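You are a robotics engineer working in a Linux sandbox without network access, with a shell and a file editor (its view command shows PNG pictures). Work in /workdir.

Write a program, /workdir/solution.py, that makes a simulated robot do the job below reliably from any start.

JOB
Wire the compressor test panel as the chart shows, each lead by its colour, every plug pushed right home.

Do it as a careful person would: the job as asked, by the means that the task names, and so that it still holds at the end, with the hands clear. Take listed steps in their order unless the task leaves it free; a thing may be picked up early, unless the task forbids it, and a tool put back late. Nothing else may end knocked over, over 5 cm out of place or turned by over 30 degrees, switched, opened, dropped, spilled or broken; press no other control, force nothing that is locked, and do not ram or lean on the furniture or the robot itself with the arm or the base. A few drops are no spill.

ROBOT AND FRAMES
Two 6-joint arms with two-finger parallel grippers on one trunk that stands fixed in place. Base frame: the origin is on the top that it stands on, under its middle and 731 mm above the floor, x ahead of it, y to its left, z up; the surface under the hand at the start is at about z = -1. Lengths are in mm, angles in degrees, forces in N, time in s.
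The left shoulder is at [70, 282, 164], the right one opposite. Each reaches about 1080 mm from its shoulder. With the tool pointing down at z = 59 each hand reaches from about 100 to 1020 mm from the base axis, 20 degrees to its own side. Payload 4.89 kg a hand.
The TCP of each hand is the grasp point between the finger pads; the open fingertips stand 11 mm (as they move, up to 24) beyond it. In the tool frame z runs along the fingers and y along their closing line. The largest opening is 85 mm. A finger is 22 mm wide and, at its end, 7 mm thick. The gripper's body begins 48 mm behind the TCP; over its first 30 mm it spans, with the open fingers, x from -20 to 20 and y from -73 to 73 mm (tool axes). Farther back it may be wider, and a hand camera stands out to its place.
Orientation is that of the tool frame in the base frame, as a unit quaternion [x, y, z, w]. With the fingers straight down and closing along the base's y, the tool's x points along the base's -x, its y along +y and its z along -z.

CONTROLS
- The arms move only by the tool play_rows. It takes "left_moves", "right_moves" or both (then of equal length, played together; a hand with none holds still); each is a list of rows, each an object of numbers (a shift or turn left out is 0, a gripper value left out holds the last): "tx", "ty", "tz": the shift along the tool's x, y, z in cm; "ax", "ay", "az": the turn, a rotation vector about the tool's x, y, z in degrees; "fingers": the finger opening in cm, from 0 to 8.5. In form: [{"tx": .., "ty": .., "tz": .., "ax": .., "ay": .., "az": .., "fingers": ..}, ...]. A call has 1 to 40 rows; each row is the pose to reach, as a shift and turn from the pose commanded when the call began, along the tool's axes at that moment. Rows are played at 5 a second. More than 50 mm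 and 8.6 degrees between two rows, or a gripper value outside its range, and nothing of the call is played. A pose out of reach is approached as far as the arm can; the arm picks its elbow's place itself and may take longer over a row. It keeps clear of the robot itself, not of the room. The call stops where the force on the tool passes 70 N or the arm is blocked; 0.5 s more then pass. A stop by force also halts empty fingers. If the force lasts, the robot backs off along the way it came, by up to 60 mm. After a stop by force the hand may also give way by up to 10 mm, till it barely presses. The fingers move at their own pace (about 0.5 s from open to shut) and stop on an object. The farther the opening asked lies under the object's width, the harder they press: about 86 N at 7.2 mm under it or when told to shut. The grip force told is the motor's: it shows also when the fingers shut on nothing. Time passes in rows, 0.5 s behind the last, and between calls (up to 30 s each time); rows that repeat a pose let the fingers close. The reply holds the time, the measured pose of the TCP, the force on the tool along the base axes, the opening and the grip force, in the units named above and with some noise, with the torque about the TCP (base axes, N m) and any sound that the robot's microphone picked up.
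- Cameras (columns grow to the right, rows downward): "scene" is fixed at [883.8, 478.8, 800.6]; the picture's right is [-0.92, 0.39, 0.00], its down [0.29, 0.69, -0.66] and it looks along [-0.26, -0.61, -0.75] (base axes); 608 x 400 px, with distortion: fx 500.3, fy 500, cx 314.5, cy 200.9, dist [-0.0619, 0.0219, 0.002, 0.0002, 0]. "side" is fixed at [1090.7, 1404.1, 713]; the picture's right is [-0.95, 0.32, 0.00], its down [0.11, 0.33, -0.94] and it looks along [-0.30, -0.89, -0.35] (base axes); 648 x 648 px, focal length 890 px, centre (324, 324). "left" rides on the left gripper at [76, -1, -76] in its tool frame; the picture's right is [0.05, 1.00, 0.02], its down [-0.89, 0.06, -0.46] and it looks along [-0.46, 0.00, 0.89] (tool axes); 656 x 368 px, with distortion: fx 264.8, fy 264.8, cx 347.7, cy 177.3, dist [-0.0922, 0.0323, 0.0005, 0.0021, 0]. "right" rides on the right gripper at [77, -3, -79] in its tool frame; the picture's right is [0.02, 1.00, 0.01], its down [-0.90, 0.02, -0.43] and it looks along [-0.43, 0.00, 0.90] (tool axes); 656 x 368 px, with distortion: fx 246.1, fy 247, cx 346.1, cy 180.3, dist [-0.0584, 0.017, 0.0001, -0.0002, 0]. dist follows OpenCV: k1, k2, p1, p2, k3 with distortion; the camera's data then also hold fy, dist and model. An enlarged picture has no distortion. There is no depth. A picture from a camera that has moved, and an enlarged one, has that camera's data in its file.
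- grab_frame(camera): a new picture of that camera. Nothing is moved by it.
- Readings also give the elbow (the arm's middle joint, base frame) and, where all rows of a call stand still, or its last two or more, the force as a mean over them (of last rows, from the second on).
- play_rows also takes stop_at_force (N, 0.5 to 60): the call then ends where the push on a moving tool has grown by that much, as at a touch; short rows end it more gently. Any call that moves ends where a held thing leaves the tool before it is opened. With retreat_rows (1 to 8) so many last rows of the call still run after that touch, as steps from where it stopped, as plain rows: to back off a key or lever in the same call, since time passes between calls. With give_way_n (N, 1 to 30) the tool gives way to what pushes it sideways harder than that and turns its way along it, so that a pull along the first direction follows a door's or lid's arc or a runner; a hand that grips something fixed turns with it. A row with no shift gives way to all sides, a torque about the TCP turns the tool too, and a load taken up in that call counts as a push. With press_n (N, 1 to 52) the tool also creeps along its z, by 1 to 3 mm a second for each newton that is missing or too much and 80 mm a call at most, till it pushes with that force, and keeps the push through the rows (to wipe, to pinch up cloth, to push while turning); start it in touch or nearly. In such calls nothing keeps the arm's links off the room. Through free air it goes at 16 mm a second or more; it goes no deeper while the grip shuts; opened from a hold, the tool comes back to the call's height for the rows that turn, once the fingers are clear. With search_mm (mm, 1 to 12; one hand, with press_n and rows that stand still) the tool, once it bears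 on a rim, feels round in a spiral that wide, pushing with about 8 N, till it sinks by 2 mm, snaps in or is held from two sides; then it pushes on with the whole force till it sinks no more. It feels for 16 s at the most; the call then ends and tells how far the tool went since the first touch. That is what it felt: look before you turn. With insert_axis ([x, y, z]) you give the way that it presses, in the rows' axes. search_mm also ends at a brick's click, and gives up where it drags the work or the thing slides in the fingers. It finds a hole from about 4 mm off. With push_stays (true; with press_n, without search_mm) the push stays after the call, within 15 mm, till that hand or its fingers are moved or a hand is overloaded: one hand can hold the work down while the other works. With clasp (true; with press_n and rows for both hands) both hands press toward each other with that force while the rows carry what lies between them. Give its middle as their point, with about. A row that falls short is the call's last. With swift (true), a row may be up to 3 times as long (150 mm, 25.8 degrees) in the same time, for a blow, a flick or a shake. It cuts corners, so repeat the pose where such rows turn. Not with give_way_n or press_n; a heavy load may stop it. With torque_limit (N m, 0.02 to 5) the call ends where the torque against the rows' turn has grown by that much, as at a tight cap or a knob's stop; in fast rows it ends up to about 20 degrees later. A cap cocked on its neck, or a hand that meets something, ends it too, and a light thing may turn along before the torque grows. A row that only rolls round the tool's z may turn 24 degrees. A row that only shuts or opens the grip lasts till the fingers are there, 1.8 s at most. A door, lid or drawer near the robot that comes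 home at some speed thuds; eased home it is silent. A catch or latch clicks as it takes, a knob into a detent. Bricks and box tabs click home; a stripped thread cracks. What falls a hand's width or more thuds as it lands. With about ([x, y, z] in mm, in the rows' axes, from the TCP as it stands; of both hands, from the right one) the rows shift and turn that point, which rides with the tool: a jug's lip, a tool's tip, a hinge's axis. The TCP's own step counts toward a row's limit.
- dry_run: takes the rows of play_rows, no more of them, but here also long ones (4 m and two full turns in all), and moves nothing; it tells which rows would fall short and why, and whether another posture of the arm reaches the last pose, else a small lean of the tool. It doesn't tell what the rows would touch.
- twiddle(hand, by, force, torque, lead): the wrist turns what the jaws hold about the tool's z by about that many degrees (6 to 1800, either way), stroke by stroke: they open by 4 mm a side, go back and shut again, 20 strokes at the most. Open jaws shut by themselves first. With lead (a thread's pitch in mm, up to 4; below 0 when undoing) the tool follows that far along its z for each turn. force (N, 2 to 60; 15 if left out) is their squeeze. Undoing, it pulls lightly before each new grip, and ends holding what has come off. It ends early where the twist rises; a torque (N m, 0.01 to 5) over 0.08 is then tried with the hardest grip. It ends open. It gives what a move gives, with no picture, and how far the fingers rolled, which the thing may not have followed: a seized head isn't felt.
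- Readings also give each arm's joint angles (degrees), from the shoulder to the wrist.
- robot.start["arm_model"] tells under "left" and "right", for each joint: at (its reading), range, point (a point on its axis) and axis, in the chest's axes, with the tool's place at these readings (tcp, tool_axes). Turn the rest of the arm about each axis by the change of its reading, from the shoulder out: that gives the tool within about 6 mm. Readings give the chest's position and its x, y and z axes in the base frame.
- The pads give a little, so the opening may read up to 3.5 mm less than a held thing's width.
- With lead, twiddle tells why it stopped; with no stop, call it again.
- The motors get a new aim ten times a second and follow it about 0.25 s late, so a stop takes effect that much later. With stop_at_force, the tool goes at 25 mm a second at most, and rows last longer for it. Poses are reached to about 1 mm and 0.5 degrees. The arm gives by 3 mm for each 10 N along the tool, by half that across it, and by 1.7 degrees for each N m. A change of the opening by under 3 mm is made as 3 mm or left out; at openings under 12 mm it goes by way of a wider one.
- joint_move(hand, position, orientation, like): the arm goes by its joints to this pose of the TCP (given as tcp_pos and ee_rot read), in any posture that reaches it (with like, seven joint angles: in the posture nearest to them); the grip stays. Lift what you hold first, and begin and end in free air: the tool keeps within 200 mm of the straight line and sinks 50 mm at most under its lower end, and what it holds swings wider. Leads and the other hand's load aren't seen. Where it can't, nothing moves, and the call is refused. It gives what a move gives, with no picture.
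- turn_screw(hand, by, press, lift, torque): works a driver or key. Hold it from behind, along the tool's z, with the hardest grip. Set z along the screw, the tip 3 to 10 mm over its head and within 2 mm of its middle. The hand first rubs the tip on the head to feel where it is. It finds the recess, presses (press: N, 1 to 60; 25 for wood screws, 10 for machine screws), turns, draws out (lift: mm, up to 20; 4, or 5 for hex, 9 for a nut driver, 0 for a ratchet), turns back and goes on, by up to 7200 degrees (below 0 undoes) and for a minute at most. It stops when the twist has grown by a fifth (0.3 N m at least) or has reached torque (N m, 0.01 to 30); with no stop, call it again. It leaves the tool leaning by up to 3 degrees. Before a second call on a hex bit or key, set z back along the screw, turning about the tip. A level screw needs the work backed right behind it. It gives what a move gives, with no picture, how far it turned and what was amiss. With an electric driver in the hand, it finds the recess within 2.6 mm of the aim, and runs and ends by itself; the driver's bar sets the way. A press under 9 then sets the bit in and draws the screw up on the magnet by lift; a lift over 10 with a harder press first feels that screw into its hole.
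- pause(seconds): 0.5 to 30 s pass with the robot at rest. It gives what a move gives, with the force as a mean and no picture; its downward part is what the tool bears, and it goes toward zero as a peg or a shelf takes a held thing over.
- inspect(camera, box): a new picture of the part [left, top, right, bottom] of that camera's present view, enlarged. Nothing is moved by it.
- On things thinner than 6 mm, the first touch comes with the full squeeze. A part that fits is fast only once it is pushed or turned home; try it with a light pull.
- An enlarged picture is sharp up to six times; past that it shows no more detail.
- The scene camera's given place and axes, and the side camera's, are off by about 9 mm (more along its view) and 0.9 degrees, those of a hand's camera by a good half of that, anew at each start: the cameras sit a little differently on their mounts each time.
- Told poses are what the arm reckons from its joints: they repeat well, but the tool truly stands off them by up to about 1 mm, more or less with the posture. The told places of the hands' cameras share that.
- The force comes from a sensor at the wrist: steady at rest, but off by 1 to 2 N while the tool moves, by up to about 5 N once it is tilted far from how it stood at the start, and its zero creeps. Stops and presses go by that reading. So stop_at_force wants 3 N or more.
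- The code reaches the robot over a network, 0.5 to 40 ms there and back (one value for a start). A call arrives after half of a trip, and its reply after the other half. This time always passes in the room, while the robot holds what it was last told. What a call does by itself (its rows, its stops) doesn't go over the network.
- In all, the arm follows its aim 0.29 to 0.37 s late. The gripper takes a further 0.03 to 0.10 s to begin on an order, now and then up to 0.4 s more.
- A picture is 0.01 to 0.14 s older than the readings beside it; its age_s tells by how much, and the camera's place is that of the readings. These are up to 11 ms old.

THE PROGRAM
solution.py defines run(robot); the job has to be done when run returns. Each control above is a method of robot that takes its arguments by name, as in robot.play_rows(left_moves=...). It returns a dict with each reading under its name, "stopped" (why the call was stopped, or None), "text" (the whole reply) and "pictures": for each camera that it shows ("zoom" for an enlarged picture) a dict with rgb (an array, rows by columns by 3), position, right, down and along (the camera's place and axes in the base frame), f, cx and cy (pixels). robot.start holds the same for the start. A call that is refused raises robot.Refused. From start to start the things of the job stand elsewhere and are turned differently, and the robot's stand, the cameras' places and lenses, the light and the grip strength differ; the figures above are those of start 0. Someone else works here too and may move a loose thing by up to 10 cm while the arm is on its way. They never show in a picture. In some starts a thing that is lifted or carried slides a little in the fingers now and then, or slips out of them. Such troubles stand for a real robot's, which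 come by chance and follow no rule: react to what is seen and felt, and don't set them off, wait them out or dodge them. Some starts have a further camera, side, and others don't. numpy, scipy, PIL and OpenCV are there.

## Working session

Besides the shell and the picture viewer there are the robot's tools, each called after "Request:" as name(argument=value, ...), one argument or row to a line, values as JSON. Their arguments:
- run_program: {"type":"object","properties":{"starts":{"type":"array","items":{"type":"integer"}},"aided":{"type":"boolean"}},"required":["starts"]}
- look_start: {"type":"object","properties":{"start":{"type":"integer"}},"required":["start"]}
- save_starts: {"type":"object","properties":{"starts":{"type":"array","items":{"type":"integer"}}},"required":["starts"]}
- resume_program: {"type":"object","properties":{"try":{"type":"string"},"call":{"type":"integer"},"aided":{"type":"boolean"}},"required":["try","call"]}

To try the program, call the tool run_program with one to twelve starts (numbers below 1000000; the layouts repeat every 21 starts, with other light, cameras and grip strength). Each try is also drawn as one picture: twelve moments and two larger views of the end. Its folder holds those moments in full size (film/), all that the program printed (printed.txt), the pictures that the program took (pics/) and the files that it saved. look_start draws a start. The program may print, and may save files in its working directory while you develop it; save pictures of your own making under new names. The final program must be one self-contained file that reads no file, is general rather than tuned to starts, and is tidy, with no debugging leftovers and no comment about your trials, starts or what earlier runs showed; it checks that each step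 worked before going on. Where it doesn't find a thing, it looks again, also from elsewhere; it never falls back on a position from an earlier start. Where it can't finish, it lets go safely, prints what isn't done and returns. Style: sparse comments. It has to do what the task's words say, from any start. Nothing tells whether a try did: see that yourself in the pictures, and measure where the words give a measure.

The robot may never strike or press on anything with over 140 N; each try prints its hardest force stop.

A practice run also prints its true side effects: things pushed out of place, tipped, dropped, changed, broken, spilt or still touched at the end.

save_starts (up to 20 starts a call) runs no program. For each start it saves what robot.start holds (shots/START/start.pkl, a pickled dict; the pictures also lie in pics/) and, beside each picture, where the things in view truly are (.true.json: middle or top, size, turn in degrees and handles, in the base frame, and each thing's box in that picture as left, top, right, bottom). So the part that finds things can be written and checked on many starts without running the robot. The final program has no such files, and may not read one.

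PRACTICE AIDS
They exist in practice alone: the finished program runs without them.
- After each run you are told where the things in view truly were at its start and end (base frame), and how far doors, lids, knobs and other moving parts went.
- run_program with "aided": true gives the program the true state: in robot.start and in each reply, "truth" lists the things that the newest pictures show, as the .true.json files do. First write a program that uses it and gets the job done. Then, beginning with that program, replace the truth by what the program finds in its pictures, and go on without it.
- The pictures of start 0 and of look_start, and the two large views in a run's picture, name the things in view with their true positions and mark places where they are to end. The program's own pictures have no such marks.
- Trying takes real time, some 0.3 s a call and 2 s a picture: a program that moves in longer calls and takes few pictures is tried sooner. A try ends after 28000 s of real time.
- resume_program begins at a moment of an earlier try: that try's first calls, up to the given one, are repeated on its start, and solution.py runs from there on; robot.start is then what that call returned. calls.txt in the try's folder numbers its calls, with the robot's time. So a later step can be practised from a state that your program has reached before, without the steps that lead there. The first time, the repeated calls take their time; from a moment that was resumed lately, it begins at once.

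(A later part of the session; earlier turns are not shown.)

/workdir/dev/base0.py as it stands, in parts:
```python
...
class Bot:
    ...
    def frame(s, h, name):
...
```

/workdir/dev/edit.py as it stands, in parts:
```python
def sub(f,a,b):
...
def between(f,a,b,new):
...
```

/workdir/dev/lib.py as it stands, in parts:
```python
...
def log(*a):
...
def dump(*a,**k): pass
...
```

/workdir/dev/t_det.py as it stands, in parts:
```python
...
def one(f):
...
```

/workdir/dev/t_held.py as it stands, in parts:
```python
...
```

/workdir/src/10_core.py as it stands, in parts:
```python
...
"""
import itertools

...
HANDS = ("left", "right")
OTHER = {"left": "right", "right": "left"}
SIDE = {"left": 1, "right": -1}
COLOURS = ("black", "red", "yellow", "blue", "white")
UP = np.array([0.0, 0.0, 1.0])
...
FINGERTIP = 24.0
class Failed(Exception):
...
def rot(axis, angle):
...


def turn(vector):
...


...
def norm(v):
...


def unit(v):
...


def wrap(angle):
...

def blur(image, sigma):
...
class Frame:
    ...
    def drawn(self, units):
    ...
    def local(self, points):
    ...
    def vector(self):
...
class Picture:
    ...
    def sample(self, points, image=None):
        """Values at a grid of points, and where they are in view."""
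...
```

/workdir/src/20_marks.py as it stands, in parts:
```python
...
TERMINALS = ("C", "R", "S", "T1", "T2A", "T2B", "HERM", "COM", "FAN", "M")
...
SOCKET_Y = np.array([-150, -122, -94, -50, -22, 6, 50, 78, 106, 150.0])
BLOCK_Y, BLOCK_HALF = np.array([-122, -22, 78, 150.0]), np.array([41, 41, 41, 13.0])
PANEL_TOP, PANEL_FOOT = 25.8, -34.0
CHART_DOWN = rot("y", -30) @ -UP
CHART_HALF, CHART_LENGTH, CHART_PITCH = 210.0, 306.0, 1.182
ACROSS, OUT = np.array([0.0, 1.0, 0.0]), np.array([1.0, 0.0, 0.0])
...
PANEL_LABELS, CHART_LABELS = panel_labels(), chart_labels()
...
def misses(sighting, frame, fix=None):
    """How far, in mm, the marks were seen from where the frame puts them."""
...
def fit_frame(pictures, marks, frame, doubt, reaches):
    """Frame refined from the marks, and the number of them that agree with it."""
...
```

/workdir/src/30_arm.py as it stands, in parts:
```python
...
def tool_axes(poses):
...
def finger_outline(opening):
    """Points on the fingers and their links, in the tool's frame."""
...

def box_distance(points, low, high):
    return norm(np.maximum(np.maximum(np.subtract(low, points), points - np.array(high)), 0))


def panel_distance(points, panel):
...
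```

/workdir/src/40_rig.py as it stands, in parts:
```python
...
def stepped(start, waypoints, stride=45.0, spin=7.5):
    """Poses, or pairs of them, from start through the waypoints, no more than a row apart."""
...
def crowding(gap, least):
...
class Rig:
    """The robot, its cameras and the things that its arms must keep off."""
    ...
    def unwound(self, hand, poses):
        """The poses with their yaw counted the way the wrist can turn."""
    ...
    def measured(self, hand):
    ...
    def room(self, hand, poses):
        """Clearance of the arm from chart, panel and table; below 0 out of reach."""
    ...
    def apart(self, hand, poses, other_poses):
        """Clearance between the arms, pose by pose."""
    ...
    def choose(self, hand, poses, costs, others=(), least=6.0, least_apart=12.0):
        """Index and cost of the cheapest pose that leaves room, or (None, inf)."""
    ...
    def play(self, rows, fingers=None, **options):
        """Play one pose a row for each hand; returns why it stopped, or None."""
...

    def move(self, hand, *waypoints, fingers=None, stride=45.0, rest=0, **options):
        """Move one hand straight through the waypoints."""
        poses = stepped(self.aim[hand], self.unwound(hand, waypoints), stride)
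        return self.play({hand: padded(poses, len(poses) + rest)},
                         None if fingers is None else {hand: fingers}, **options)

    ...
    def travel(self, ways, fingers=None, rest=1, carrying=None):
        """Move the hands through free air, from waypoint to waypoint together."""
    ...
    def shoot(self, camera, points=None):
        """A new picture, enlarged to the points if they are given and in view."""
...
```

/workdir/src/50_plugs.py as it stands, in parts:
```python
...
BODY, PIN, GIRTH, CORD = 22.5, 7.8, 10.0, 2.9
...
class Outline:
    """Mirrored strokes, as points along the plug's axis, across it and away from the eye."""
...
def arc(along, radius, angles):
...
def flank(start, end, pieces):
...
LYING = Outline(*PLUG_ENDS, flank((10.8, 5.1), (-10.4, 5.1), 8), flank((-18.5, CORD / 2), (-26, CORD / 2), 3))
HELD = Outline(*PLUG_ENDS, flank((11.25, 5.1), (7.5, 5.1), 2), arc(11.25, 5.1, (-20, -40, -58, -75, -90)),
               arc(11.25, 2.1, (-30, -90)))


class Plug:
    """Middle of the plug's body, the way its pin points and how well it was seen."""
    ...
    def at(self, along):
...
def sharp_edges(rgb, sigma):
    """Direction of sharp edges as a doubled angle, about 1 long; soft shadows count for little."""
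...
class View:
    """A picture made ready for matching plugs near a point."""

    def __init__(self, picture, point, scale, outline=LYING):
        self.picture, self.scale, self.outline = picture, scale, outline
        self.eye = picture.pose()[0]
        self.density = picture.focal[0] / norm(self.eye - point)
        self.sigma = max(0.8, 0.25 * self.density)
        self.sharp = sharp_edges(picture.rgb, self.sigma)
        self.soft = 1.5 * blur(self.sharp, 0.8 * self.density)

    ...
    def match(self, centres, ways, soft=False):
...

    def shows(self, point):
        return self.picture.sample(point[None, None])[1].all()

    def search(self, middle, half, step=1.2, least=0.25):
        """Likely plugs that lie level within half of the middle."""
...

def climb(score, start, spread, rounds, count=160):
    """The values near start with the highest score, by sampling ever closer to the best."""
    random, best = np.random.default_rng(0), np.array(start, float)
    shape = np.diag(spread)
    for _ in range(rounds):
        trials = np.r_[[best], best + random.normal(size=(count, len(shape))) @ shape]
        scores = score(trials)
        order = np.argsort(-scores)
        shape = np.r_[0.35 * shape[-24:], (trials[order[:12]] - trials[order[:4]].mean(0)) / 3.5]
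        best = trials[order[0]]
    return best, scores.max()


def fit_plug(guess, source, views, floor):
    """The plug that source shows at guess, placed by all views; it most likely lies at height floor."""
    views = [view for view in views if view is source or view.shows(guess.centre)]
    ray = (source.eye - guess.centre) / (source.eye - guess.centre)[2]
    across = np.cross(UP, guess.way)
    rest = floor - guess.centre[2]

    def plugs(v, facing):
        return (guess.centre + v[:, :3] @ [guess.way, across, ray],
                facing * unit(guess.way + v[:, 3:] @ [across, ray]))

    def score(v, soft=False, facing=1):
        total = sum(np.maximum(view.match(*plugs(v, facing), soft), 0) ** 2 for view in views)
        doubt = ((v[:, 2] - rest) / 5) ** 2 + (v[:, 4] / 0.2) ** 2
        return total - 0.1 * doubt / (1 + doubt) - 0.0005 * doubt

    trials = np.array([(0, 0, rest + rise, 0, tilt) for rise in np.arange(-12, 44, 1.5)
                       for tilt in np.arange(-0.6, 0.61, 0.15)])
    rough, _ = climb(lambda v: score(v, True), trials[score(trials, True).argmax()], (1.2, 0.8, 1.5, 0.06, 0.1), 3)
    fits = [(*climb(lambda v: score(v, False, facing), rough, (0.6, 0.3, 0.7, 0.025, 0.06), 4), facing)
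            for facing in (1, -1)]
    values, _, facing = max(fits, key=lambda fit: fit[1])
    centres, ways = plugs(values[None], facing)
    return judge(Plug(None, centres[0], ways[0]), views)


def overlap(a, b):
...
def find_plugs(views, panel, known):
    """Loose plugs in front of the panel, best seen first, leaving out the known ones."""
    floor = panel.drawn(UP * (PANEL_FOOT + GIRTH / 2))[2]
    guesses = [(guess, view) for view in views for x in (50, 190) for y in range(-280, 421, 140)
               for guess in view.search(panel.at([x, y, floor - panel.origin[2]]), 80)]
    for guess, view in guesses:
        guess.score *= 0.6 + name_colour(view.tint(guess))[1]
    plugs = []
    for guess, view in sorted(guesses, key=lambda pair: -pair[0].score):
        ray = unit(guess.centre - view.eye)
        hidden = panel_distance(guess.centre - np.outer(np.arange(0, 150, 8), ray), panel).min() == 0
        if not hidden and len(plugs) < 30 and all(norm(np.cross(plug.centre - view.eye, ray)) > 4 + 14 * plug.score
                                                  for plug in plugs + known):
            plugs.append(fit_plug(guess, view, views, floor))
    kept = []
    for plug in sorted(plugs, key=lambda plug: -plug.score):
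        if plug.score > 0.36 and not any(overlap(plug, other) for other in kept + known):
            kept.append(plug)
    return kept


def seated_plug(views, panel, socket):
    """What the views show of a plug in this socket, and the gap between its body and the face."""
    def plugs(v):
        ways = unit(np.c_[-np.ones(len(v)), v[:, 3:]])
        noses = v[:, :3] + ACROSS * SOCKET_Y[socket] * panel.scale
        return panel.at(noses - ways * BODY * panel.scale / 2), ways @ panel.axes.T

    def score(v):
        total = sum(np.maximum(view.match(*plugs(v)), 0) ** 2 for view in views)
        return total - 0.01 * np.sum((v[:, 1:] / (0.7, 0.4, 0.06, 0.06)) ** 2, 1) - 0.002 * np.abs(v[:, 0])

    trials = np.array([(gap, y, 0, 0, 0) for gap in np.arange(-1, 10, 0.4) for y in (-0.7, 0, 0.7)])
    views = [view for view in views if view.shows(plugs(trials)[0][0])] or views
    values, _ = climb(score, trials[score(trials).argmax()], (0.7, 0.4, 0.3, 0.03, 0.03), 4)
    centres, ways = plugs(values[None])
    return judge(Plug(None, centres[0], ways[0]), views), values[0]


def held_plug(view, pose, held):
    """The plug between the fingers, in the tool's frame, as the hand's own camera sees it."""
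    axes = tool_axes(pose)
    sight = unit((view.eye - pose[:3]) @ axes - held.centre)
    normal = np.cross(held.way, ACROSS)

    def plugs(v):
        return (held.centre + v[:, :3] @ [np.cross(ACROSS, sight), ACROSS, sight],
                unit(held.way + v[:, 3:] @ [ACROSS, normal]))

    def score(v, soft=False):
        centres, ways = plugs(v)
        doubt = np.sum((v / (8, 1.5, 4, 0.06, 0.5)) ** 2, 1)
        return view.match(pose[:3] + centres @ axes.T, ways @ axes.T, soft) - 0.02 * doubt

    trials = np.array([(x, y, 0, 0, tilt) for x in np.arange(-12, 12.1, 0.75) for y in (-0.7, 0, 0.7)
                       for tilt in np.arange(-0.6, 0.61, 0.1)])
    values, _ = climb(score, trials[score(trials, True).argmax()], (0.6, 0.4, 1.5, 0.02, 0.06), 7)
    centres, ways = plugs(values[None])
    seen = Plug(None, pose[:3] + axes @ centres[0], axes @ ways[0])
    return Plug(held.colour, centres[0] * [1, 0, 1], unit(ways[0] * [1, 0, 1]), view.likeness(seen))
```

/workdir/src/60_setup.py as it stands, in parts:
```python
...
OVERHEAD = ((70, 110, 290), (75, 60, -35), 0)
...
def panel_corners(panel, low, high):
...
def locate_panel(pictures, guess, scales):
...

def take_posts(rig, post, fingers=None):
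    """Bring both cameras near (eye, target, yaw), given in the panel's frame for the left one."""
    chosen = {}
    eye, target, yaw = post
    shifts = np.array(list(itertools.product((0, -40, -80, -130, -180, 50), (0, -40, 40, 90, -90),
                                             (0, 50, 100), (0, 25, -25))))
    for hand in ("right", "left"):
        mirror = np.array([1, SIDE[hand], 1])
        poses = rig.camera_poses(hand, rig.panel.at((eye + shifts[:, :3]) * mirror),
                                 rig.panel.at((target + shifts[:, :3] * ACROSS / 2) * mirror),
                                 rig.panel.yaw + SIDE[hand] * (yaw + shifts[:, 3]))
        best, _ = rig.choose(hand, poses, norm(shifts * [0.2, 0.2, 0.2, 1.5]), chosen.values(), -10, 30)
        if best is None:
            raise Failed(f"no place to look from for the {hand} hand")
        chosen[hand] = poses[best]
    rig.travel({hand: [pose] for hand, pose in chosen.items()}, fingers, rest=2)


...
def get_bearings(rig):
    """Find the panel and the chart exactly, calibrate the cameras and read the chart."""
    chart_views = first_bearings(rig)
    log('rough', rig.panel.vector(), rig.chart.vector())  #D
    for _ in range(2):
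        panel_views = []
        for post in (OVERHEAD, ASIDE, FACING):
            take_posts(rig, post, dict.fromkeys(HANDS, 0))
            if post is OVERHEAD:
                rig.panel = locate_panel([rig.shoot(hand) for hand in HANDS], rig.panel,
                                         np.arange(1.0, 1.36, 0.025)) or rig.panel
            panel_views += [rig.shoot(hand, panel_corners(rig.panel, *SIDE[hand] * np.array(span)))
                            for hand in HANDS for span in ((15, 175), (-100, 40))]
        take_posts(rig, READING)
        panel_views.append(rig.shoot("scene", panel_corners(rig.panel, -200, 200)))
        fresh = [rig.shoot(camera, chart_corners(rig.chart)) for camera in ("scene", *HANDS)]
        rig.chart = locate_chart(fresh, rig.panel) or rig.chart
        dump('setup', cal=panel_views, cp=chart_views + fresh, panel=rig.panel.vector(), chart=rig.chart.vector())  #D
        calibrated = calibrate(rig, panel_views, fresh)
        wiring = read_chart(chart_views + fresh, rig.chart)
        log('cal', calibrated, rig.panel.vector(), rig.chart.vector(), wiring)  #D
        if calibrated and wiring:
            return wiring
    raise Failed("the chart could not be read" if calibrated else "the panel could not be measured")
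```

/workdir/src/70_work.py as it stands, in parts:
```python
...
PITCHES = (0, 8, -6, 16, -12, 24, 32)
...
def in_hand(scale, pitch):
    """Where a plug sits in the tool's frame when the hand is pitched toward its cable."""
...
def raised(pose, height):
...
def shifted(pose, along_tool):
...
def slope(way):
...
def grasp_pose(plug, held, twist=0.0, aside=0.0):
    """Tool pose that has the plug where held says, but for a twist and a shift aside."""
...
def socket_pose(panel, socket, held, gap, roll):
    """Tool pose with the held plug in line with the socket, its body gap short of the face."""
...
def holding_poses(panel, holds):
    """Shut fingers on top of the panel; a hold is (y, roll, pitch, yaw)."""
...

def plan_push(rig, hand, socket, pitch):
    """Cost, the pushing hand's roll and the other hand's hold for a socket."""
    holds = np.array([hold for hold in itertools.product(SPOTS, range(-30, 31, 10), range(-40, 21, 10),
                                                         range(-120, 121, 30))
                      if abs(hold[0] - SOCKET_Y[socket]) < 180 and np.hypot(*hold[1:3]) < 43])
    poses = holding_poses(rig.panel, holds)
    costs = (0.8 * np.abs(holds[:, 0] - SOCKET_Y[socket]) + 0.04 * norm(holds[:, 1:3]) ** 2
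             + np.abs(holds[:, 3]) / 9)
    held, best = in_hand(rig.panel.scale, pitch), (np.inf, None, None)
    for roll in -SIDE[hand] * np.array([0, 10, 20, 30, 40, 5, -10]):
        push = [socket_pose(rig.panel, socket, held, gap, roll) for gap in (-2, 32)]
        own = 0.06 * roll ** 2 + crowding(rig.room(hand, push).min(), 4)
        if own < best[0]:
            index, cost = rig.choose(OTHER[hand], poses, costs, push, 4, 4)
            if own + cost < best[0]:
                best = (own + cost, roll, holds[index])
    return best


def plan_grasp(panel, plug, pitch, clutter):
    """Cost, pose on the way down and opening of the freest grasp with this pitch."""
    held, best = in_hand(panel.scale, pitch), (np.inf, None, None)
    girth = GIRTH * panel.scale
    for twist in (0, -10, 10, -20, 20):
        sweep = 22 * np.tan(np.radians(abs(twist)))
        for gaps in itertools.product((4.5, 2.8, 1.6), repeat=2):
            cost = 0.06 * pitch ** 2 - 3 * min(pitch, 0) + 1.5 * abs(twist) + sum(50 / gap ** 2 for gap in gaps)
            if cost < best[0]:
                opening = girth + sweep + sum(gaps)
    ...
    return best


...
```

```bash
cd /workdir/dev && python - <<'E'
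from edit import *
f='50_plugs.py'
sub(f,'''               arc(11.25, 2.1, (-30, -90)))
''','''               arc(11.25, 2.1, (-30, -90)))
CABLE = Outline(flank((4, CORD / 2), (-4, CORD / 2), 4))
''')
sub(f,'def __init__(self, picture, point, scale, outline=LYING):\n        self.picture, self.scale, self.outline = picture, scale, outline\n        self.eye = picture.pose()[0]','def __init__(self, picture, point, scale):\n        self.picture, self.scale, self.eye = picture, scale, picture.pose()[0]')
between(f,'        self.sigma = max','    def shows','''        self.sharp = sharp_edges(picture.rgb, max(0.8, 0.25 * self.density))
        self.soft = 1.5 * blur(self.sharp, 0.8 * self.density)
        self.busy = np.clip(4 * norm(self.soft) - 0.8, 0, 1)

    def pieces(self, centres, ways, soft=False, outline=LYING):
        pixels, directions = outline.seen(self.picture.project, self.eye, centres, ways, self.scale)
        found = cv2.remap(self.soft if soft else self.sharp, pixels.astype(np.float32), None, cv2.INTER_LINEAR)
        return np.einsum("nki,nki->nk", found, directions)

    def likeness(self, plug, outline=LYING):
        """High only where all parts of the outline show."""
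        pieces = self.pieces(plug.centre[None], plug.way[None], False, outline)[0]
        found = np.bincount(outline.parts, pieces) / np.bincount(outline.parts)
        return np.sqrt(np.clip(found, 0, 0.8))[outline.parts].mean() ** 2 / 0.8

''')
sub(f,'def climb(','''def agreement(views, centres, ways, soft=False, outline=LYING):
    return sum(np.maximum(view.pieces(centres, ways, soft, outline).mean(1), 0) ** 2 for view in views)


def climb(''')
sub(f,'''        total = sum(np.maximum(view.match(*plugs(v, facing), soft), 0) ** 2 for view in views)
''','')
sub(f,'return total - 0.1 * doubt','return agreement(views, *plugs(v, facing), soft) - 0.1 * doubt')
sub(f,'''        total = sum(np.maximum(view.match(*plugs(v)), 0) ** 2 for view in views)
        return total - 0.01 * np.sum((v[:, 1:] / (0.7, 0.4, 0.06, 0.06)) ** 2, 1) - 0.002 * np.abs(v[:, 0])''','''        return agreement(views, *plugs(v)) - 0.01 * np.sum((v / (6, 0.7, 0.4, 0.06, 0.06)) ** 2, 1)''')
sub(f,'view.match(pose[:3] + centres @ axes.T, ways @ axes.T, soft) - 0.02 * doubt','agreement([view], pose[:3] + centres @ axes.T, ways @ axes.T, soft, HELD) - 0.02 * doubt')
sub(f,'''    seen = Plug(None, pose[:3] + axes @ centres[0], axes @ ways[0])
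    return Plug(held.colour, centres[0] * [1, 0, 1], unit(ways[0] * [1, 0, 1]), view.likeness(seen))''','''    likeness = view.likeness(Plug(None, pose[:3] + axes @ centres[0], axes @ ways[0]), HELD)
    unsure_depth = values[2] * 9 / (9 + values[2] ** 2 + values[0] ** 2)
    centre = centres[0] - unsure_depth * sight
    return Plug(held.colour, centre * [1, 0, 1], unit(ways[0] * [1, 0, 1]), likeness)''')
sub(f,'''def fit_plug(guess, source, views, floor):
    """The plug that source shows at guess, placed by all views; it most likely lies at height floor."""''','''def lying_at(panel, x, y):
    """Middle of a plug that lies on the board, or on the table beside it."""
    drop = BOARD_THICKNESS if abs(y) > BOARD_HALF * panel.scale else 0
    return panel.at([x, y, (PANEL_FOOT + GIRTH / 2) * panel.scale - drop])


def fit_plug(guess, source, views, panel):
    """The plug that source shows at guess, placed by all views; it most likely lies flat."""''')
sub(f,'rest = floor - guess.centre[2]','rest = (lying_at(panel, *panel.local(guess.centre)[:2]) - guess.centre)[2]')
sub(f,'''    floor = panel.drawn(UP * (PANEL_FOOT + GIRTH / 2))[2]
''','')
sub(f,'''for y in range(-280, 421, 140)
               for guess in view.search(panel.at([x, y, floor - panel.origin[2]]), 80)]''','''for y in range(-280, 421, 140)
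               for guess in view.search(lying_at(panel, x, y), 80)]''')
sub(f,'fit_plug(guess, view, views, floor)','fit_plug(guess, view, views, panel)')
sub(f,'def seated_plug','''def close_plug(views, panel, plug):
    """The plug as close views show it, or None."""
    found = []
    for view, middle in zip(views, (lying_at(panel, *panel.local(plug.centre)[:2]), plug.centre)):
        guesses = sorted(view.search(middle, 25, 1.0), key=lambda guess: -guess.score)
        found += [fit_plug(guess, view, views, panel) for guess in [plug] + guesses[:3]]
    log('  close', [(p.colour, round(float(p.score), 2), int(norm(p.centre - plug.centre))) for p in found if p.score > 0.4])  #D
    return max((p for p in found if p.colour == plug.colour and p.score > 0.45), default=None,
               key=lambda p: p.score - norm((p.centre - plug.centre)[:2]) / 50)


def trace_cable(views, plug, scale):
    """Short pieces of the cable behind a plug, each described like a plug."""
    pieces, end, way = [], plug.at(-18 * scale), plug.way
    bends = np.array(list(itertools.product(np.arange(-0.6, 0.61, 0.05), np.arange(-0.3, 0.31, 0.1))))
    for _ in range(6):
        ways = unit(way + bends @ [np.cross(UP, way), UP])
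        way = ways[np.argmax(agreement(views, end - 4.5 * ways, ways, False, CABLE) - bends ** 2 @ [0.6, 2])]
        pieces.append(Plug(plug.colour, end - 4.5 * way, unit(way * [1, 1, 0])))
        end = end - 9 * way
    return pieces


def occupied(views, points):
    """Near 1 where every view that shows a point has an edge there."""
    samples = [view.picture.sample(points, view.busy) for view in views]
    least = np.min([np.where(seen, busy, np.inf) for busy, seen in samples], 0)
    return np.where(np.isfinite(least), least, 0)


def seated_plug''')
sub('20_marks.py','PANEL_TOP, PANEL_FOOT = 25.8, -34.0\n','PANEL_TOP, PANEL_FOOT = 25.8, -34.0\nBOARD_HALF, BOARD_THICKNESS = 203.0, 11.0\n')
sub('20_marks.py','BLOCK_Y, BLOCK_HALF = np.array([-122, -22, 78, 150.0]), np.array([41, 41, 41, 13.0])','BLOCK_Y = np.array([-122, -22, 78, 150.0])')
sub('30_arm.py','def box_distance','''def finger_soles(opening):
    """Points on the sides of the fingers that meet things on the way down, tips first."""
    profile = ((0.5, 0), (2.7, 0), (4.9, 0), (7, 0), (9.5, 8), (12, 10), (14, 12),
               (4, 25), (14, 25), (4, 40), (14, 40), (21, 44), (29, 47))
    return np.array([(x, side * (opening / 2 + y), FINGERTIP - height) for y, height in profile
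                     for x in np.linspace(-11, 11, 7) for side in (-1, 1)])


def box_distance''')
f='60_setup.py'
between(f,'def take_posts','    shifts =','''def take_posts(rig, post, leftward=0):
    """Bring both cameras near (eye, target, yaw), given in the panel's frame for the left one."""
    chosen = {}
''')
sub(f,'''        mirror = np.array([1, SIDE[hand], 1])
''','''        mirror = np.array([1, SIDE[hand], 1])
        (eye, target), yaw = post[:2] + ACROSS * leftward * (hand == "left"), post[2]
''')
sub(f,'chosen.items()}, fingers, rest=2)','chosen.items()}, dict.fromkeys(HANDS, 0), rest=2)')
sub(f,'take_posts(rig, post, dict.fromkeys(HANDS, 0))','take_posts(rig, post)')
f='40_rig.py'
sub(f,'''    def move(self, hand''','''    def settle(self, hand):
        """Count further moves from where the hand has come to rest in free air."""
        self.aim[hand] = self.measured(hand)

    def move(self, hand''')
f='70_work.py'
sub(f,'''def plan_push(rig, hand, socket, pitch):
''','''def ready_pose(panel, socket, held, roll):
    return shifted(socket_pose(panel, socket, held, 20, roll), -34 * UP)


def seat(panel, socket):
    return Plug(None, panel.drawn([BODY / 2, SOCKET_Y[socket], 0]), -panel.axes @ OUT, 0.6)


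def plan_push(rig, hand, socket, pitch, neighbours):
''')
between(f,'        push = [socket_pose','        if own <','''        push = [socket_pose(rig.panel, socket, held, gap, roll) for gap in (-2, 18)]
        push.append(ready_pose(rig.panel, socket, held, roll))
        fingers = push[0][:3] + finger_outline(GIRTH * rig.panel.scale + 4) @ tool_axes(push[0]).T
        squeeze = sum(max(7 - norm(rig.panel.local(fingers)[:, 1:] / rig.panel.scale - [SOCKET_Y[k], 0]).min(), 0)
                      for k in neighbours)
        own = 0.06 * roll ** 2 + 12 * squeeze ** 2 + crowding(rig.room(hand, push).min(), 4)
''')
between(f,'def plan_grasp',None,'''class Clutter:
    """What lies in the way of fingers that come down: known plugs, and edges in the views."""

    def __init__(self, views, heights, plugs, scale):
        self.views, self.heights = views, np.array(heights)
        along, radii = np.array([(17, 2), (14, 2), (8, 5.3), (4, 5), (0, 5), (-4, 5), (-8, 5.3),
                                 (-14, 3), (-18, 2), (-22, 1.5), (-26, 1.5)]).T * scale
        self.balls = np.reshape([plug.at(along) for plug in plugs], (-1, 3))
        self.radii = np.tile(radii, len(plugs))

    def cost(self, pose, opening):
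        soles = finger_soles(opening)
        points = pose[:3] + soles @ tool_axes(pose).T
        offsets = points[:, None] - self.balls
        offsets[..., 2] = np.maximum(offsets[..., 2], 0)
        sunk = np.max(self.radii + 2 - norm(offsets), initial=0)
        columns = points[soles[:, 2] > 10, None] + self.heights[:, None] * UP
        return 14 * sunk ** 2 + 3 * occupied(self.views, columns).max(1).sum()


def plan_grasp(panel, plug, pitch, clutter, girth):
    """Cost, pose and opening of the freest grasp with this pitch."""
    best = (np.inf, None, None)
    for back, twist, *gaps in itertools.product((0, 6), (0, -10, 10, -20, 20), *[(4, 2.6, 1.5)] * 2):
        cost = (0.06 * pitch ** 2 - 3 * min(pitch, 0) + 5 * back + 1.5 * abs(twist)
                + sum(40 / gap ** 2 for gap in gaps))
        if cost < best[0]:
            held = in_hand(panel.scale, pitch)
            held.centre = held.at(back)
            opening = girth * panel.scale + 22 * np.tan(np.radians(abs(twist))) + sum(gaps)
            pose = grasp_pose(plug, held, twist, (gaps[1] - gaps[0]) / 2)
            outline = pose[:3] + finger_outline(opening) @ tool_axes(pose).T
            cost += 2 * crowding(8 * panel_distance(outline, panel).min(), 8)
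            if cost < best[0]:
                best = min(best, (cost + clutter.cost(pose, opening), pose, opening), key=lambda option: option[0])
    return best


def hover_poses(rig, hand, plug, grasp):
    """Two poses to look at the plug from: a little aside, and nearly straight above it."""
    back = -unit(plug.way * [1, 1, 0])
    options = np.array(list(itertools.product((55, 25, 0), (95, 120, 150), (0.0, 0.5, 1.0))))
    poses = [np.r_[plug.centre + back * a + UP * (b + 10), grasp[3], grasp[4:] * c] for a, b, c in options]
    index, _ = rig.choose(hand, poses, options @ [-1, 1, 30], least=2)
    above = raised(grasp, 85) if index is None else poses[index]
    options = np.array(list(itertools.product((55, -55, 35, -35), (0, -25, 25), (0, 30))))
    poses = [above + np.r_[np.cross(UP, back) * a + back * b + UP * c, 0, 0, 0] for a, b, c in options]
    outward = rig.panel.local(np.array(poses)[:, :3])[:, 0]
    index, _ = rig.choose(hand, poses, np.abs(options) @ [-2, 1, 1] - 0.3 * outward, least=2)
    return raised(above, 50) if index is None else poses[index], above


def waiting_pose(rig, hand, goal, others):
    """A pose near goal that is clear of all the other hand's poses."""
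    side, level = SIDE[hand], rig.panel.origin[2]
    poses = np.array([(x, side * y, level + z, *goal[3:] * [1, share, share]) for x, y, z, share in
                      itertools.product(range(200, 561, 60), range(-120, 421, 45), (145, 225, 325), (0, 1))])
    poses = np.r_[[goal], poses[np.abs(rig.panel.local(poses[:, :3])[:, 1]) < 400]]
    index, _ = rig.choose(hand, poses, 0.3 * norm(poses - goal), others, 4, 15)
    if index is None:
        raise Failed(f"no place to wait for the {hand} hand")
    return poses[index]
''')
E
cat > ../src/80_job.py <<'E'


# ------------------------------------------------------- order of the work

def covers(span, lead):
    return min(lead) < max(span) + 35 and max(lead) > min(span) - 35


def free_leads(spans, leads):
    """Leads that can be wired without their loop coming to lie on another loose one."""
    return [c for c in leads if not any(covers(spans[c], leads[other]) for other in leads if other != c)]


def leads_to_park(spans, leads):
    """The fewest leads from the left end that must go aside so that all can be wired in turn."""
    order = sorted(leads, key=lambda colour: -np.mean(leads[colour]))
    for count in range(3):
        rest = {colour: leads[colour] for colour in order[count:]}
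        while free := free_leads(spans, rest):
            del rest[free[0]]
        if not rest:
            break
    return order[:count]


# ------------------------------------------------------------------ the job

Grasp = namedtuple("Grasp", "cost purpose hand pitch pose opening")
LOOKOUTS = (OVERHEAD, ((150, 200, 300), (110, 170, -35), -30), ((170, 90, 200), (60, 60, -35), -150))
HOME_GAP = 1.6
MOST_MOVES = 48


class Job:
    def __init__(self, rig, wiring):
        self.rig, self.wiring, self.scale = rig, wiring, rig.panel.scale
        self.home, self.half_in = set(), {}
        self.loose, self.views, self.mirages = [], [], []
        self.misses = Counter()
        self.pushes, self.planned_for = {}, rig.panel
        self.leftmost = 0

    def open_sockets(self, colour):
        return [k for k, wire in enumerate(self.wiring)
                if wire == colour and k not in self.home and k not in self.half_in]

    def across(self, plug):
        return self.rig.panel.local(plug.centre)[1]

    def work(self):
        for _ in range(MOST_MOVES):
            self.survey()
            if len(self.home) == len(self.wiring):
                return
            try:
                if self.half_in:
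                    self.push_again(*self.half_in.popitem())
                elif self.loose:
                    self.fetch(*self.next_move())
                else:
                    return
            except Failed as problem:
                log('FAILED', problem)  #D
                print("Trying again:", problem)
                let_go(self.rig)

    # looking

    def survey(self):
        """Look from above, and from elsewhere while plugs are missing."""
        rig, self.views = self.rig, []
        for post in LOOKOUTS:
            usual = post is OVERHEAD
            take_posts(rig, post, np.clip(self.leftmost - 290, 0, 130) * usual)
            strips = [(hand, ys) for hand in HANDS for ys in ((-70, 270), (-270, 70), (190, 500))
                      if ys[0] < 0 or not usual or (hand == "left" and self.leftmost > 230)]
            regions = [rig.panel.at([(x, SIDE[hand] * y, -35) for x in (-45, 180 if usual else 280) for y in ys])
                       for hand, ys in strips]
            pictures = [rig.shoot(hand, region) for (hand, _), region in zip(strips, regions)]
            if usual:
                self.follow_panel(pictures)
            self.views += [View(p, region.mean(0), self.scale) for p, region in zip(pictures, regions)]
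            dump('survey', views=pictures, home=set(self.home), mids=[r.mean(0) for r in regions])  #D
            all_seated = self.check_sockets(post is LOOKOUTS[-1])
            if self.count_plugs() and all_seated:
                break
        self.leftmost = max(map(self.across, self.loose), default=0)

    def follow_panel(self, pictures):
        rig, doubt = self.rig, [15, 15, 0.05, 4, 0.0003]
        panel, agreeing = fit_frame(pictures, PANEL_LABELS, rig.panel, doubt, (12, 4))
        if agreeing < 10:
            wide = [rig.shoot(hand) for hand in HANDS]
            guess = locate_panel(wide, rig.panel, [self.scale]) or rig.panel
            panel, agreeing = fit_frame(pictures + wide, PANEL_LABELS, guess, doubt, (12, 4))
        log('panel', agreeing, panel.vector())  #D
        if agreeing < 5:
            raise Failed("the panel was lost from sight")
        rig.panel = panel
        if norm((panel.vector() - self.planned_for.vector()) * [1, 1, 1, 3, 0]) > 4:
            self.pushes, self.planned_for = {}, panel

    def check_sockets(self, last_look):
        """Note which plugs are home or half in; False while one that was pushed in doesn't show."""
        self.half_in, all_seen = {}, True
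        for socket, colour in enumerate(self.wiring):
            plug, gap = seated_plug(self.views, self.rig.panel, socket)
            if socket in self.home and (plug.score < 0.45 or abs(gap) > 1 or plug.colour != colour) or socket not in self.home and plug.score > 0.25: log('  seat', TERMINALS[socket], plug.colour, plug.score, gap)  #D
            if plug.score > 0.25 if socket in self.home else plug.score > 0.5 and plug.colour == colour:
                if gap < HOME_GAP + self.misses[socket]:
                    self.home.add(socket)
                else:
                    self.home.discard(socket)
                    self.half_in[socket] = gap
            elif last_look:
                self.home.discard(socket)
            elif socket in self.home:
                all_seen = False
        return all_seen

    def count_plugs(self):
        """Keep the best seen loose plugs of each colour; True if none is missing or doubtful."""
        found = find_plugs(self.views, self.rig.panel, self.seats())
        for plug in found:
            plug.score -= 0.15 * sum(p.colour == plug.colour and overlap(p, plug) for p in self.mirages)
        found = sorted((plug for plug in found if plug.score > 0.3), key=lambda plug: -plug.score)
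        self.loose = [plug for colour in COLOURS
                      for plug in [p for p in found if p.colour == colour][:len(self.open_sockets(colour))]]
        log('loose', *['%s%s%.2f(%d,%d,%d,%d)' % ('' if p in self.loose else '~', p.colour[:3], p.score, *self.rig.panel.local(p.centre), wrap(np.degrees(np.arctan2(-p.way[1], -p.way[0])) - self.rig.panel.yaw)) for p in found if p in self.loose or p.score > 0.45])  #D
        return sum(plug.score > 0.5 for plug in self.loose) + len(self.seats()) == len(self.wiring)

    def seats(self):
        return [seat(self.rig.panel, socket) for socket in (*self.home, *self.half_in)]

    def clutter(self, plug, close_views=None):
        others = [other for other in self.loose if other is not plug] + self.seats()
        heights = np.arange(2, 42, 3) if close_views else [2]
        return Clutter(close_views or self.views, heights, others, self.scale)

    # choosing

    def next_move(self):
        """The plug to take next, and either its socket or how far to the left it is to lie."""
        plugs = {colour: sorted((p for p in self.loose if p.colour == colour), key=self.across) for colour in COLOURS}
        leads = {colour: [self.across(p) for p in ends] for colour, ends in plugs.items() if ends}
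        spans = {colour: SOCKET_Y[self.open_sockets(colour)] * self.scale for colour in leads}
        begun = [colour for colour in leads if len(spans[colour]) == 1 and self.misses[colour] < 5]
        if not begun:
            edge = BOARD_HALF * self.scale
            aside = [plug for colour in leads_to_park(spans, leads) for plug in plugs[colour][::-1]]
            for rank, plug in enumerate(aside):
                if self.across(plug) < edge and self.misses[plug.colour] < 5:
                    return plug, None, edge + 45 * (len(aside) - rank) - 5

        def effort(colour):
            way = [*spans[colour], *leads[colour]]
            crossed = sum(covers(way, leads[other]) for other in leads if other != colour)
            return np.ptp(way) + 200 * crossed + 1000 * (colour not in free) + 2000 * (self.misses[colour] // 5)

        free = free_leads(spans, leads)
        colour = min(begun or leads, key=effort)
        ends, sockets = plugs[colour], self.open_sockets(colour)
        if np.mean(spans[colour]) > np.mean(leads[colour]):
            ends, sockets = ends[::-1], sockets[::-1]
        # The leading plug goes to the far socket, unless that would drag the other one along.
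        drags = abs(SOCKET_Y[sockets[0]] * self.scale - self.across(ends[-1])) > 290
        swapped = self.misses[colour] % 5 > 2
        return ends[-swapped], sockets[-(drags or swapped)], None

    def push_plan(self, hand, socket, pitch):
        key = (hand, socket, pitch, tuple(k for k in (socket - 1, socket + 1) if k in self.home))
        if key not in self.pushes:
            self.pushes[key] = plan_push(self.rig, *key)
        return self.pushes[key]

    def choose_grasp(self, plug, socket, cable, clutter, hands):
        """The best way to take the plug: to wire it, to lay it elsewhere, or to tug it free by its cable."""
        rig, best = self.rig, Grasp(np.inf, *[None] * 5)
        options = [("lay", 80 if socket is None else 450, plug, GIRTH, PITCHES)]
        options += [("tug", 520, piece, CORD + 3, (0, 16)) for piece in cable]
        if socket is not None:
            options.insert(0, ("wire", 75, plug, GIRTH, PITCHES))
        for purpose, effort, thing, girth, pitches in options:
            effort += 300 * self.misses[plug.colour, purpose]
            for pitch in pitches:
                if effort + 0.06 * pitch ** 2 + 15 < best.cost:
                    cost, pose, opening = plan_grasp(rig.panel, thing, pitch, clutter, girth)
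                    for hand in hands if effort + cost < best.cost else ():
                        total = effort + cost + crowding(rig.room(hand, [pose, raised(pose, 50)]).min(), 3)
                        if purpose != "wire":
                            total += 0.2 * max(-SIDE[hand] * self.across(plug), 0)
                        elif total + 10 < best.cost:
                            total += self.push_plan(hand, socket, pitch)[0] - 75
                        else:
                            continue
                        if total < best.cost:
                            best = Grasp(total, purpose, hand, pitch, pose, opening)
        log('  grasp', best.cost, *best[1:4], best.pose, best.opening)  #D
        if best.purpose is None:
            raise Failed(f"a {plug.colour} plug is out of reach")
        return best

    def free_spot(self, hand, held, near, clutter):
        """Tool pose that lays the held plug down in the open, close to near in the panel's frame."""
        rig, poses, costs = self.rig, [], []
        for x, y, yaw in itertools.product((85, 115, 145), near + np.arange(-150, 151, 15), (0, -25, 25)):
            if -190 * self.scale < y < 460 and abs(y - BOARD_HALF * self.scale) > 20:
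                plug = Plug(None, lying_at(rig.panel, x, y), rig.panel.axes @ rot("z", yaw) @ -OUT)
                poses.append(grasp_pose(plug, held))
                costs.append(abs(y - near) + 0.5 * x + abs(yaw)
                             + sum(clutter.cost(poses[-1], opening) for opening in (0, 26)) / 2)
        index, _ = rig.choose(hand, poses, np.array(costs))
        if index is None:
            raise Failed("no place to lay a plug down")
        return poses[index]

    # handling

    def fetch(self, plug, socket, place):
        rig = self.rig
        log('FETCH', plug.colour, rig.panel.local(plug.centre), socket is not None and TERMINALS[socket], place)  #D
        self.misses[plug.colour] += 1
        straight = [Plug(None, plug.at(-along), plug.way) for along in (35, 60)]
        grasp = self.choose_grasp(plug, socket, straight, self.clutter(plug), HANDS if place is None else HANDS[:1])
        hand = grasp.hand
        views = self.look_closer(plug, grasp)
        seen = close_plug(views, rig.panel, plug)
        if seen is None:
            self.mirages.append(plug)
            raise Failed(f"a {plug.colour} plug is not where it was seen")
        cable = trace_cable(views, seen, self.scale)[1:]
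        for piece in cable:
            piece.centre = lying_at(rig.panel, *rig.panel.local(piece.centre)[:2])
        grasp = self.choose_grasp(seen, socket, cable, self.clutter(plug, views), [hand])
        self.misses[plug.colour, grasp.purpose] += 1
        held = self.grip(seen, grasp)
        if grasp.purpose == "tug":
            self.tug(hand)
        elif grasp.purpose == "lay":
            near = 0.6 * self.across(seen) if place is None else place
            self.lay_down(hand, self.free_spot(hand, held, near, self.clutter(plug)))
        elif not self.wire(hand, held, socket, grasp.pitch):
            self.lay_down(hand, self.free_spot(hand, held, SOCKET_Y[socket] * self.scale, self.clutter(plug)))
        if grasp.purpose == "wire" or place is not None and grasp.purpose == "lay":
            self.misses[plug.colour] = self.misses[plug.colour, "tug"] = 0
        self.misses[plug.colour, "wire"] = self.misses[plug.colour, "lay"] = 0

    def approach(self, hand, way, then=(), fingers=None, **options):
        """Take one hand along a way while the other gives it room, also for the poses that follow."""
        rig, other = self.rig, OTHER[hand]
        wait = waiting_pose(rig, other, rig.aim[other], [*way, *then])
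        rig.travel({hand: way, other: [wait]}, None if fingers is None else {hand: fingers}, **options)

    def look_closer(self, plug, grasp):
        rig, hand = self.rig, grasp.hand
        aside, above = hover_poses(rig, hand, plug, grasp.pose)
        region = plug.at(-15) + 58 * np.array([OUT, -OUT, ACROSS, -ACROSS]) @ rot("z", grasp.pose[3]).T
        self.approach(hand, [aside], [above, grasp.pose], 0, rest=2)
        pictures = [rig.shoot(hand, region)]
        rig.move(hand, above, rest=1)
        pictures.append(rig.shoot(hand, region))
        dump('hover', views=pictures, plug=plug)  #D
        return [View(picture, plug.centre, self.scale) for picture in pictures]

    def grip(self, plug, grasp):
        """Shut the fingers on the plug or its cable; returns the plug in the tool's frame."""
        rig, (_, purpose, hand, _, pose, opening) = self.rig, grasp
        self.approach(hand, [raised(pose, 70), raised(pose, 45)], [pose], opening, carrying=hand)
        rig.settle(hand)
        stopped = rig.move(hand, pose, stride=5, stop_at_force=13)
        short = rig.measured(hand)[2] - pose[2]
        log('  landed', rig.measured(hand) - rig.unwound(hand, pose), rig.force(hand), rig.opening(hand))  #D
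        if stopped and short > 5 or short > 12:
            dump('missed', views=[rig.shoot(c, plug.centre + 45 * np.r_[np.eye(3), -np.eye(3)]) for c in (hand, 'scene')])  #D
            raise Failed(f"something is in the way beside a {plug.colour} plug")
        rig.move(hand, raised(pose, short + 0.3 if rig.force(hand)[2] > 3 else 0), fingers=0, rest=1)
        girth = (CORD if purpose == "tug" else GIRTH) * self.scale
        log('  shut', rig.opening(hand), girth, rig.force(hand))  #D
        if not (0.7 < rig.opening(hand) < 3 * girth if purpose == "tug" else abs(rig.opening(hand) - girth) < 1.3):
            dump('missed', views=[rig.shoot(c, plug.centre + 45 * np.r_[np.eye(3), -np.eye(3)]) for c in (hand, 'scene')])  #D
            raise Failed(f"the fingers did not get hold of a {plug.colour} plug")
        here = rig.measured(hand)
        centre, way = np.array([plug.centre - here[:3], plug.way]) @ tool_axes(here) * [1, 0, 1]
        return Plug(plug.colour, centre, unit(way))

    def lift_toward(self, hand, goal):
        """Waypoints that take a held plug up and clear of the panel."""
        rig, here = self.rig, self.rig.aim[hand]
        up = raised(here, max(rig.panel.origin[2] + 50 - here[2], 0))
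        out = up + np.r_[rig.panel.axes @ OUT * max(60 - rig.panel.local(up[:3])[0], 0), 0, 0, 0]
        options = out + np.outer((0, 0.15, 0.3, 0.6), rig.unwound(hand, goal) - out)
        return [here + (up - here) * 0.4, options[np.argmax(rig.room(hand, options) > 3)]]

    def tug(self, hand):
        rig = self.rig
        here = raised(rig.aim[hand], 5)
        along, outward = -tool_axes(here)[:, 0] * [1, 1, 0], rig.panel.axes @ OUT
        pull = 45 * unit(along + outward * np.clip((150 - rig.panel.local(here[:3])[0]) / 70, -1.5, 1.5))
        rig.move(hand, here, here + np.r_[pull, 0, 0, 0], stride=5, stop_at_force=10)
        let_go(rig)

    def lay_down(self, hand, pose):
        rig = self.rig
        self.approach(hand, self.lift_toward(hand, raised(pose, 60)) + [raised(pose, 60), raised(pose, 14)],
                      [pose], carrying=hand, rest=0)
        rig.move(hand, raised(pose, -4), stride=4, stop_at_force=5)
        log('  laid', rig.panel.local(pose[:3]), rig.measured(hand)[2] - pose[2], rig.opening(hand))  #D
        self.leftmost = max(self.leftmost, rig.panel.local(pose[:3])[1])
        let_go(rig)

    def hold_panel(self, hand, way, hold, fingers=None):
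        """Take the hand along its way, while the other one comes down on the panel and presses."""
        rig, other = self.rig, OTHER[hand]
        down = holding_poses(rig.panel, [hold])[0]
        wait = waiting_pose(rig, other, raised(down, 90), way)
        landing = [shifted(down, -45 * UP)] + [raised(down, height) for height in (9, 2, -2, -6)]
        rig.travel({hand: way, other: [wait] * (len(way) - 1) + landing}, fingers, rest=0, carrying=hand)
        log('  preload', rig.force(other), rig.force(hand), rig.opening(hand), hold)  #D
        if rig.force(other)[2] < 6:
            return False
        rig.play({other: [rig.aim[other]] * 4}, press_n=50, push_stays=True,
                 insert_axis=(-tool_axes(rig.aim[other])[2]).tolist())
        log('  pressed', rig.force(other), rig.measured(other) - rig.unwound(other, down))  #D
        return rig.force(other)[2] > 25

    def wire(self, hand, held, socket, pitch):
        """Carry the plug to its socket and push it in; False if it is still in the fingers."""
        rig = self.rig
        _, roll, hold = self.push_plan(hand, socket, pitch)
        ready = ready_pose(rig.panel, socket, held, roll)
        holding = self.hold_panel(hand, self.lift_toward(hand, ready) + [ready], hold)
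        if rig.opening(hand) < 1.5:
            raise Failed(f"a {held.colour} plug slipped out of the fingers")
        here = rig.measured(hand)
        centre = here[:3] + tool_axes(here) @ held.centre
        picture = rig.shoot(hand, centre + 34 * np.array([OUT, -OUT]) @ tool_axes(here).T)
        seen = held_plug(View(picture, centre, self.scale), here, held)
        panel = self.panel_near(hand, socket)
        dump('held', views=[picture], held=held, hand=hand)  #D
        log('  held', seen.score, seen.centre - held.centre, slope(seen.way) - slope(held.way), 'roll', roll)  #D
        if holding and panel and seen.score > 0.45 and self.can_push(hand, socket, seen, roll):
            for rise in (0, 2.5, -2.5):
                start = raised(socket_pose(panel, socket, seen, PIN * self.scale + 4, roll), rise)
                rig.move(hand, raised(socket_pose(panel, socket, seen, 17, roll), rise), start, stride=20)
                if norm(rig.force(hand)) < 6:
                    rig.settle(hand)
                if self.push(hand, socket, raised(socket_pose(panel, socket, seen, 0, roll), rise), 2.5):
                    self.release(hand)
                    return True
            rig.move(hand, socket_pose(panel, socket, seen, 17, roll), stride=10)
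        rig.travel({hand: [ready], OTHER[hand]: [shifted(rig.aim[OTHER[hand]], -70 * UP)]}, rest=0)
        return False

    def can_push(self, hand, socket, held, roll):
        """Whether the plug sits in the fingers so that it can go home before they meet anything."""
        rig = self.rig
        pose = socket_pose(rig.panel, socket, held, 0, roll)
        fingers = pose[:3] + finger_outline(GIRTH * self.scale) @ tool_axes(pose).T
        log('  can', panel_distance(fingers, rig.panel).min(), held.centre, rig.room(hand, pose)[0], rig.apart(hand, pose, rig.aim[OTHER[hand]])[0])  #D
        return (panel_distance(fingers, rig.panel).min() > 0.5 and held.centre[0] < 14
                and held.centre[2] < FINGERTIP and rig.room(hand, pose)[0] > 0
                and rig.apart(hand, pose, rig.aim[OTHER[hand]])[0] > -6)

    def panel_near(self, hand, socket):
        """The panel as the hand's camera sees it from close by, or None."""
        rig = self.rig
        picture = rig.shoot(hand, panel_corners(rig.panel, SOCKET_Y[socket] - 60, SOCKET_Y[socket] + 60))
        panel, agreeing = fit_frame([picture], PANEL_LABELS, rig.panel, [8, 8, 0.05, 1.5, 0.0003], (9,))
        log('  local', agreeing, panel.vector() - rig.panel.vector())  #D
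        return panel if agreeing >= 2 else None

    def push(self, hand, socket, home, first):
        """Push ever harder toward the pose home; False if the pin bears on the face instead."""
        rig, asked, heard = self.rig, first, len(self.rig.sounds)
        outward = rig.panel.axes @ OUT
        for next_force in (30, 42, 52, 58, 58, 58):
            stopped = rig.move(hand, home + np.r_[outward * asked, 0, 0, 0], stride=2.5)
            gap, force = (rig.measured(hand) - home)[:3] @ outward, rig.force(hand) @ outward
            log('  push', asked, (rig.measured(hand) - home)[:3] @ rig.panel.axes, rig.force(hand) @ rig.panel.axes, rig.force(OTHER[hand]) @ rig.panel.axes)  #D
            if any("snap" in sound for sound in rig.sounds[heard:]):
                self.home.add(socket)
                break
            if gap > PIN * self.scale - 2 and force > 18:
                return False
            if stopped or force > 54 or gap < -3:
                break
            asked -= np.clip(0.25 * (next_force - force), 0.5, 7)
        return True

    def release(self, hand):
        rig, other = self.rig, OTHER[hand]
        here = rig.measured(hand)
        rig.play({hand: [here] * 4}, {hand: np.array([0, 0, 1, 1]) * (GIRTH * self.scale + 5)})
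        rig.travel({hand: [shifted(here, [-3, 0, -35]), shifted(here, [-8, 0, -80])],
                    other: [raised(rig.aim[other], 20), shifted(rig.aim[other], -80 * UP)]}, rest=0)

    def push_again(self, socket, gap):
        """Take a plug that is only partly in its socket and push it home."""
        rig = self.rig
        log('AGAIN', TERMINALS[socket], gap)  #D
        self.misses[socket] += 0.3
        hand, pitch = min(itertools.product(HANDS, (0, 16)), key=lambda o: self.push_plan(o[0], socket, o[1])[0])
        _, roll, hold = self.push_plan(hand, socket, pitch)
        if hold is None:
            raise Failed(f"terminal {TERMINALS[socket]} is out of reach")
        held = in_hand(self.scale, pitch)
        pose = socket_pose(rig.panel, socket, held, gap, roll)
        way = [shifted(pose, -80 * UP), shifted(pose, -30 * UP)]
        if not self.hold_panel(hand, way, hold, {hand: GIRTH * self.scale + 6}):
            raise Failed("the panel could not be held")
        rig.settle(hand)
        if not rig.move(hand, pose, stride=5, stop_at_force=8):
            rig.move(hand, pose, fingers=0, rest=1)
            if rig.opening(hand) > 0.8 * GIRTH * self.scale:
                self.push(hand, socket, socket_pose(rig.panel, socket, held, 0, roll), gap - 4)
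        self.release(hand)


def let_go(rig):
    """Set down what a hand holds, and lift the hands off the work."""
    for hand in HANDS:
        here = rig.measured(hand)
        x, y, z = rig.panel.local(here[:3])
        if rig.opening(hand) > 0.7 and rig.state[hand + "_gripper_force"] > 10:
            if z > 5:
                lowest = lying_at(rig.panel, x, y)[2] + FINGERTIP
                rig.move(hand, raised(here, lowest - here[2]), stride=5, stop_at_force=6)
            rig.move(hand, rig.aim[hand], fingers=rig.opening(hand) + 6, rest=1)
    rig.play({hand: stepped(pose, [raised(pose, max(rig.panel.origin[2] + 70 - pose[2], 25))])
              for hand, pose in rig.aim.items()})


def run(robot):
    rig, job = Rig(robot), None
    try:
        job = Job(rig, get_bearings(rig))
        job.work()
    except (Failed, robot.Refused) as problem:
        print("Stopped:", problem)
    undone = [name for socket, name in enumerate(TERMINALS) if not job or socket not in job.home]
    print("Not wired: " + ", ".join(undone) if undone else "All plugs are home.")
E
cd .. && sed -i 's/^import itertools$/import itertools\nfrom collections import Counter, namedtuple/' src/10_core.py && ./build.sh dev && python - <<'E'
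import sys; sys.path.insert(0,'/workdir/dev')
from lib import *
E
cat dev/fake.py
```

```text
1707 solution.py
from lib import *
L=pickle.load(open('/workdir/tmp/layouts.pkl','rb'))
class Fake:
    class Refused(Exception): pass
    def __init__(s,i):
        s.start=pickle.load(open(f'/workdir/shots/{i}/start.pkl','rb')); s.st=dict(s.start); s.t=0
    def play_rows(s,**k):
        st=dict(s.st)
        for h in HANDS:
            if h+'_moves' in k:
                r=k[h+'_moves'][-1]; R=Rotation.from_quat(st[h+'_ee_rot']).as_matrix(); n=len(k[h+'_moves'])
                st[h+'_tcp_pos']=st[h+'_tcp_pos']+R@[r['tx'],r['ty'],r['tz']]*10
                st[h+'_ee_rot']=Rotation.from_matrix(R@turn([r['ax'],r['ay'],r['az']])).as_quat()
        s.t+=n*.2+.7; s.st=st; return st
L2=pickle.load(open('/workdir/tmp/layouts2.pkl','rb'))
def rig_for(i):
    r=Rig(Fake(i)); r.panel,r.chart=Frame.of(L2[i][0]),Frame.of(L2[i][1]); return r
```

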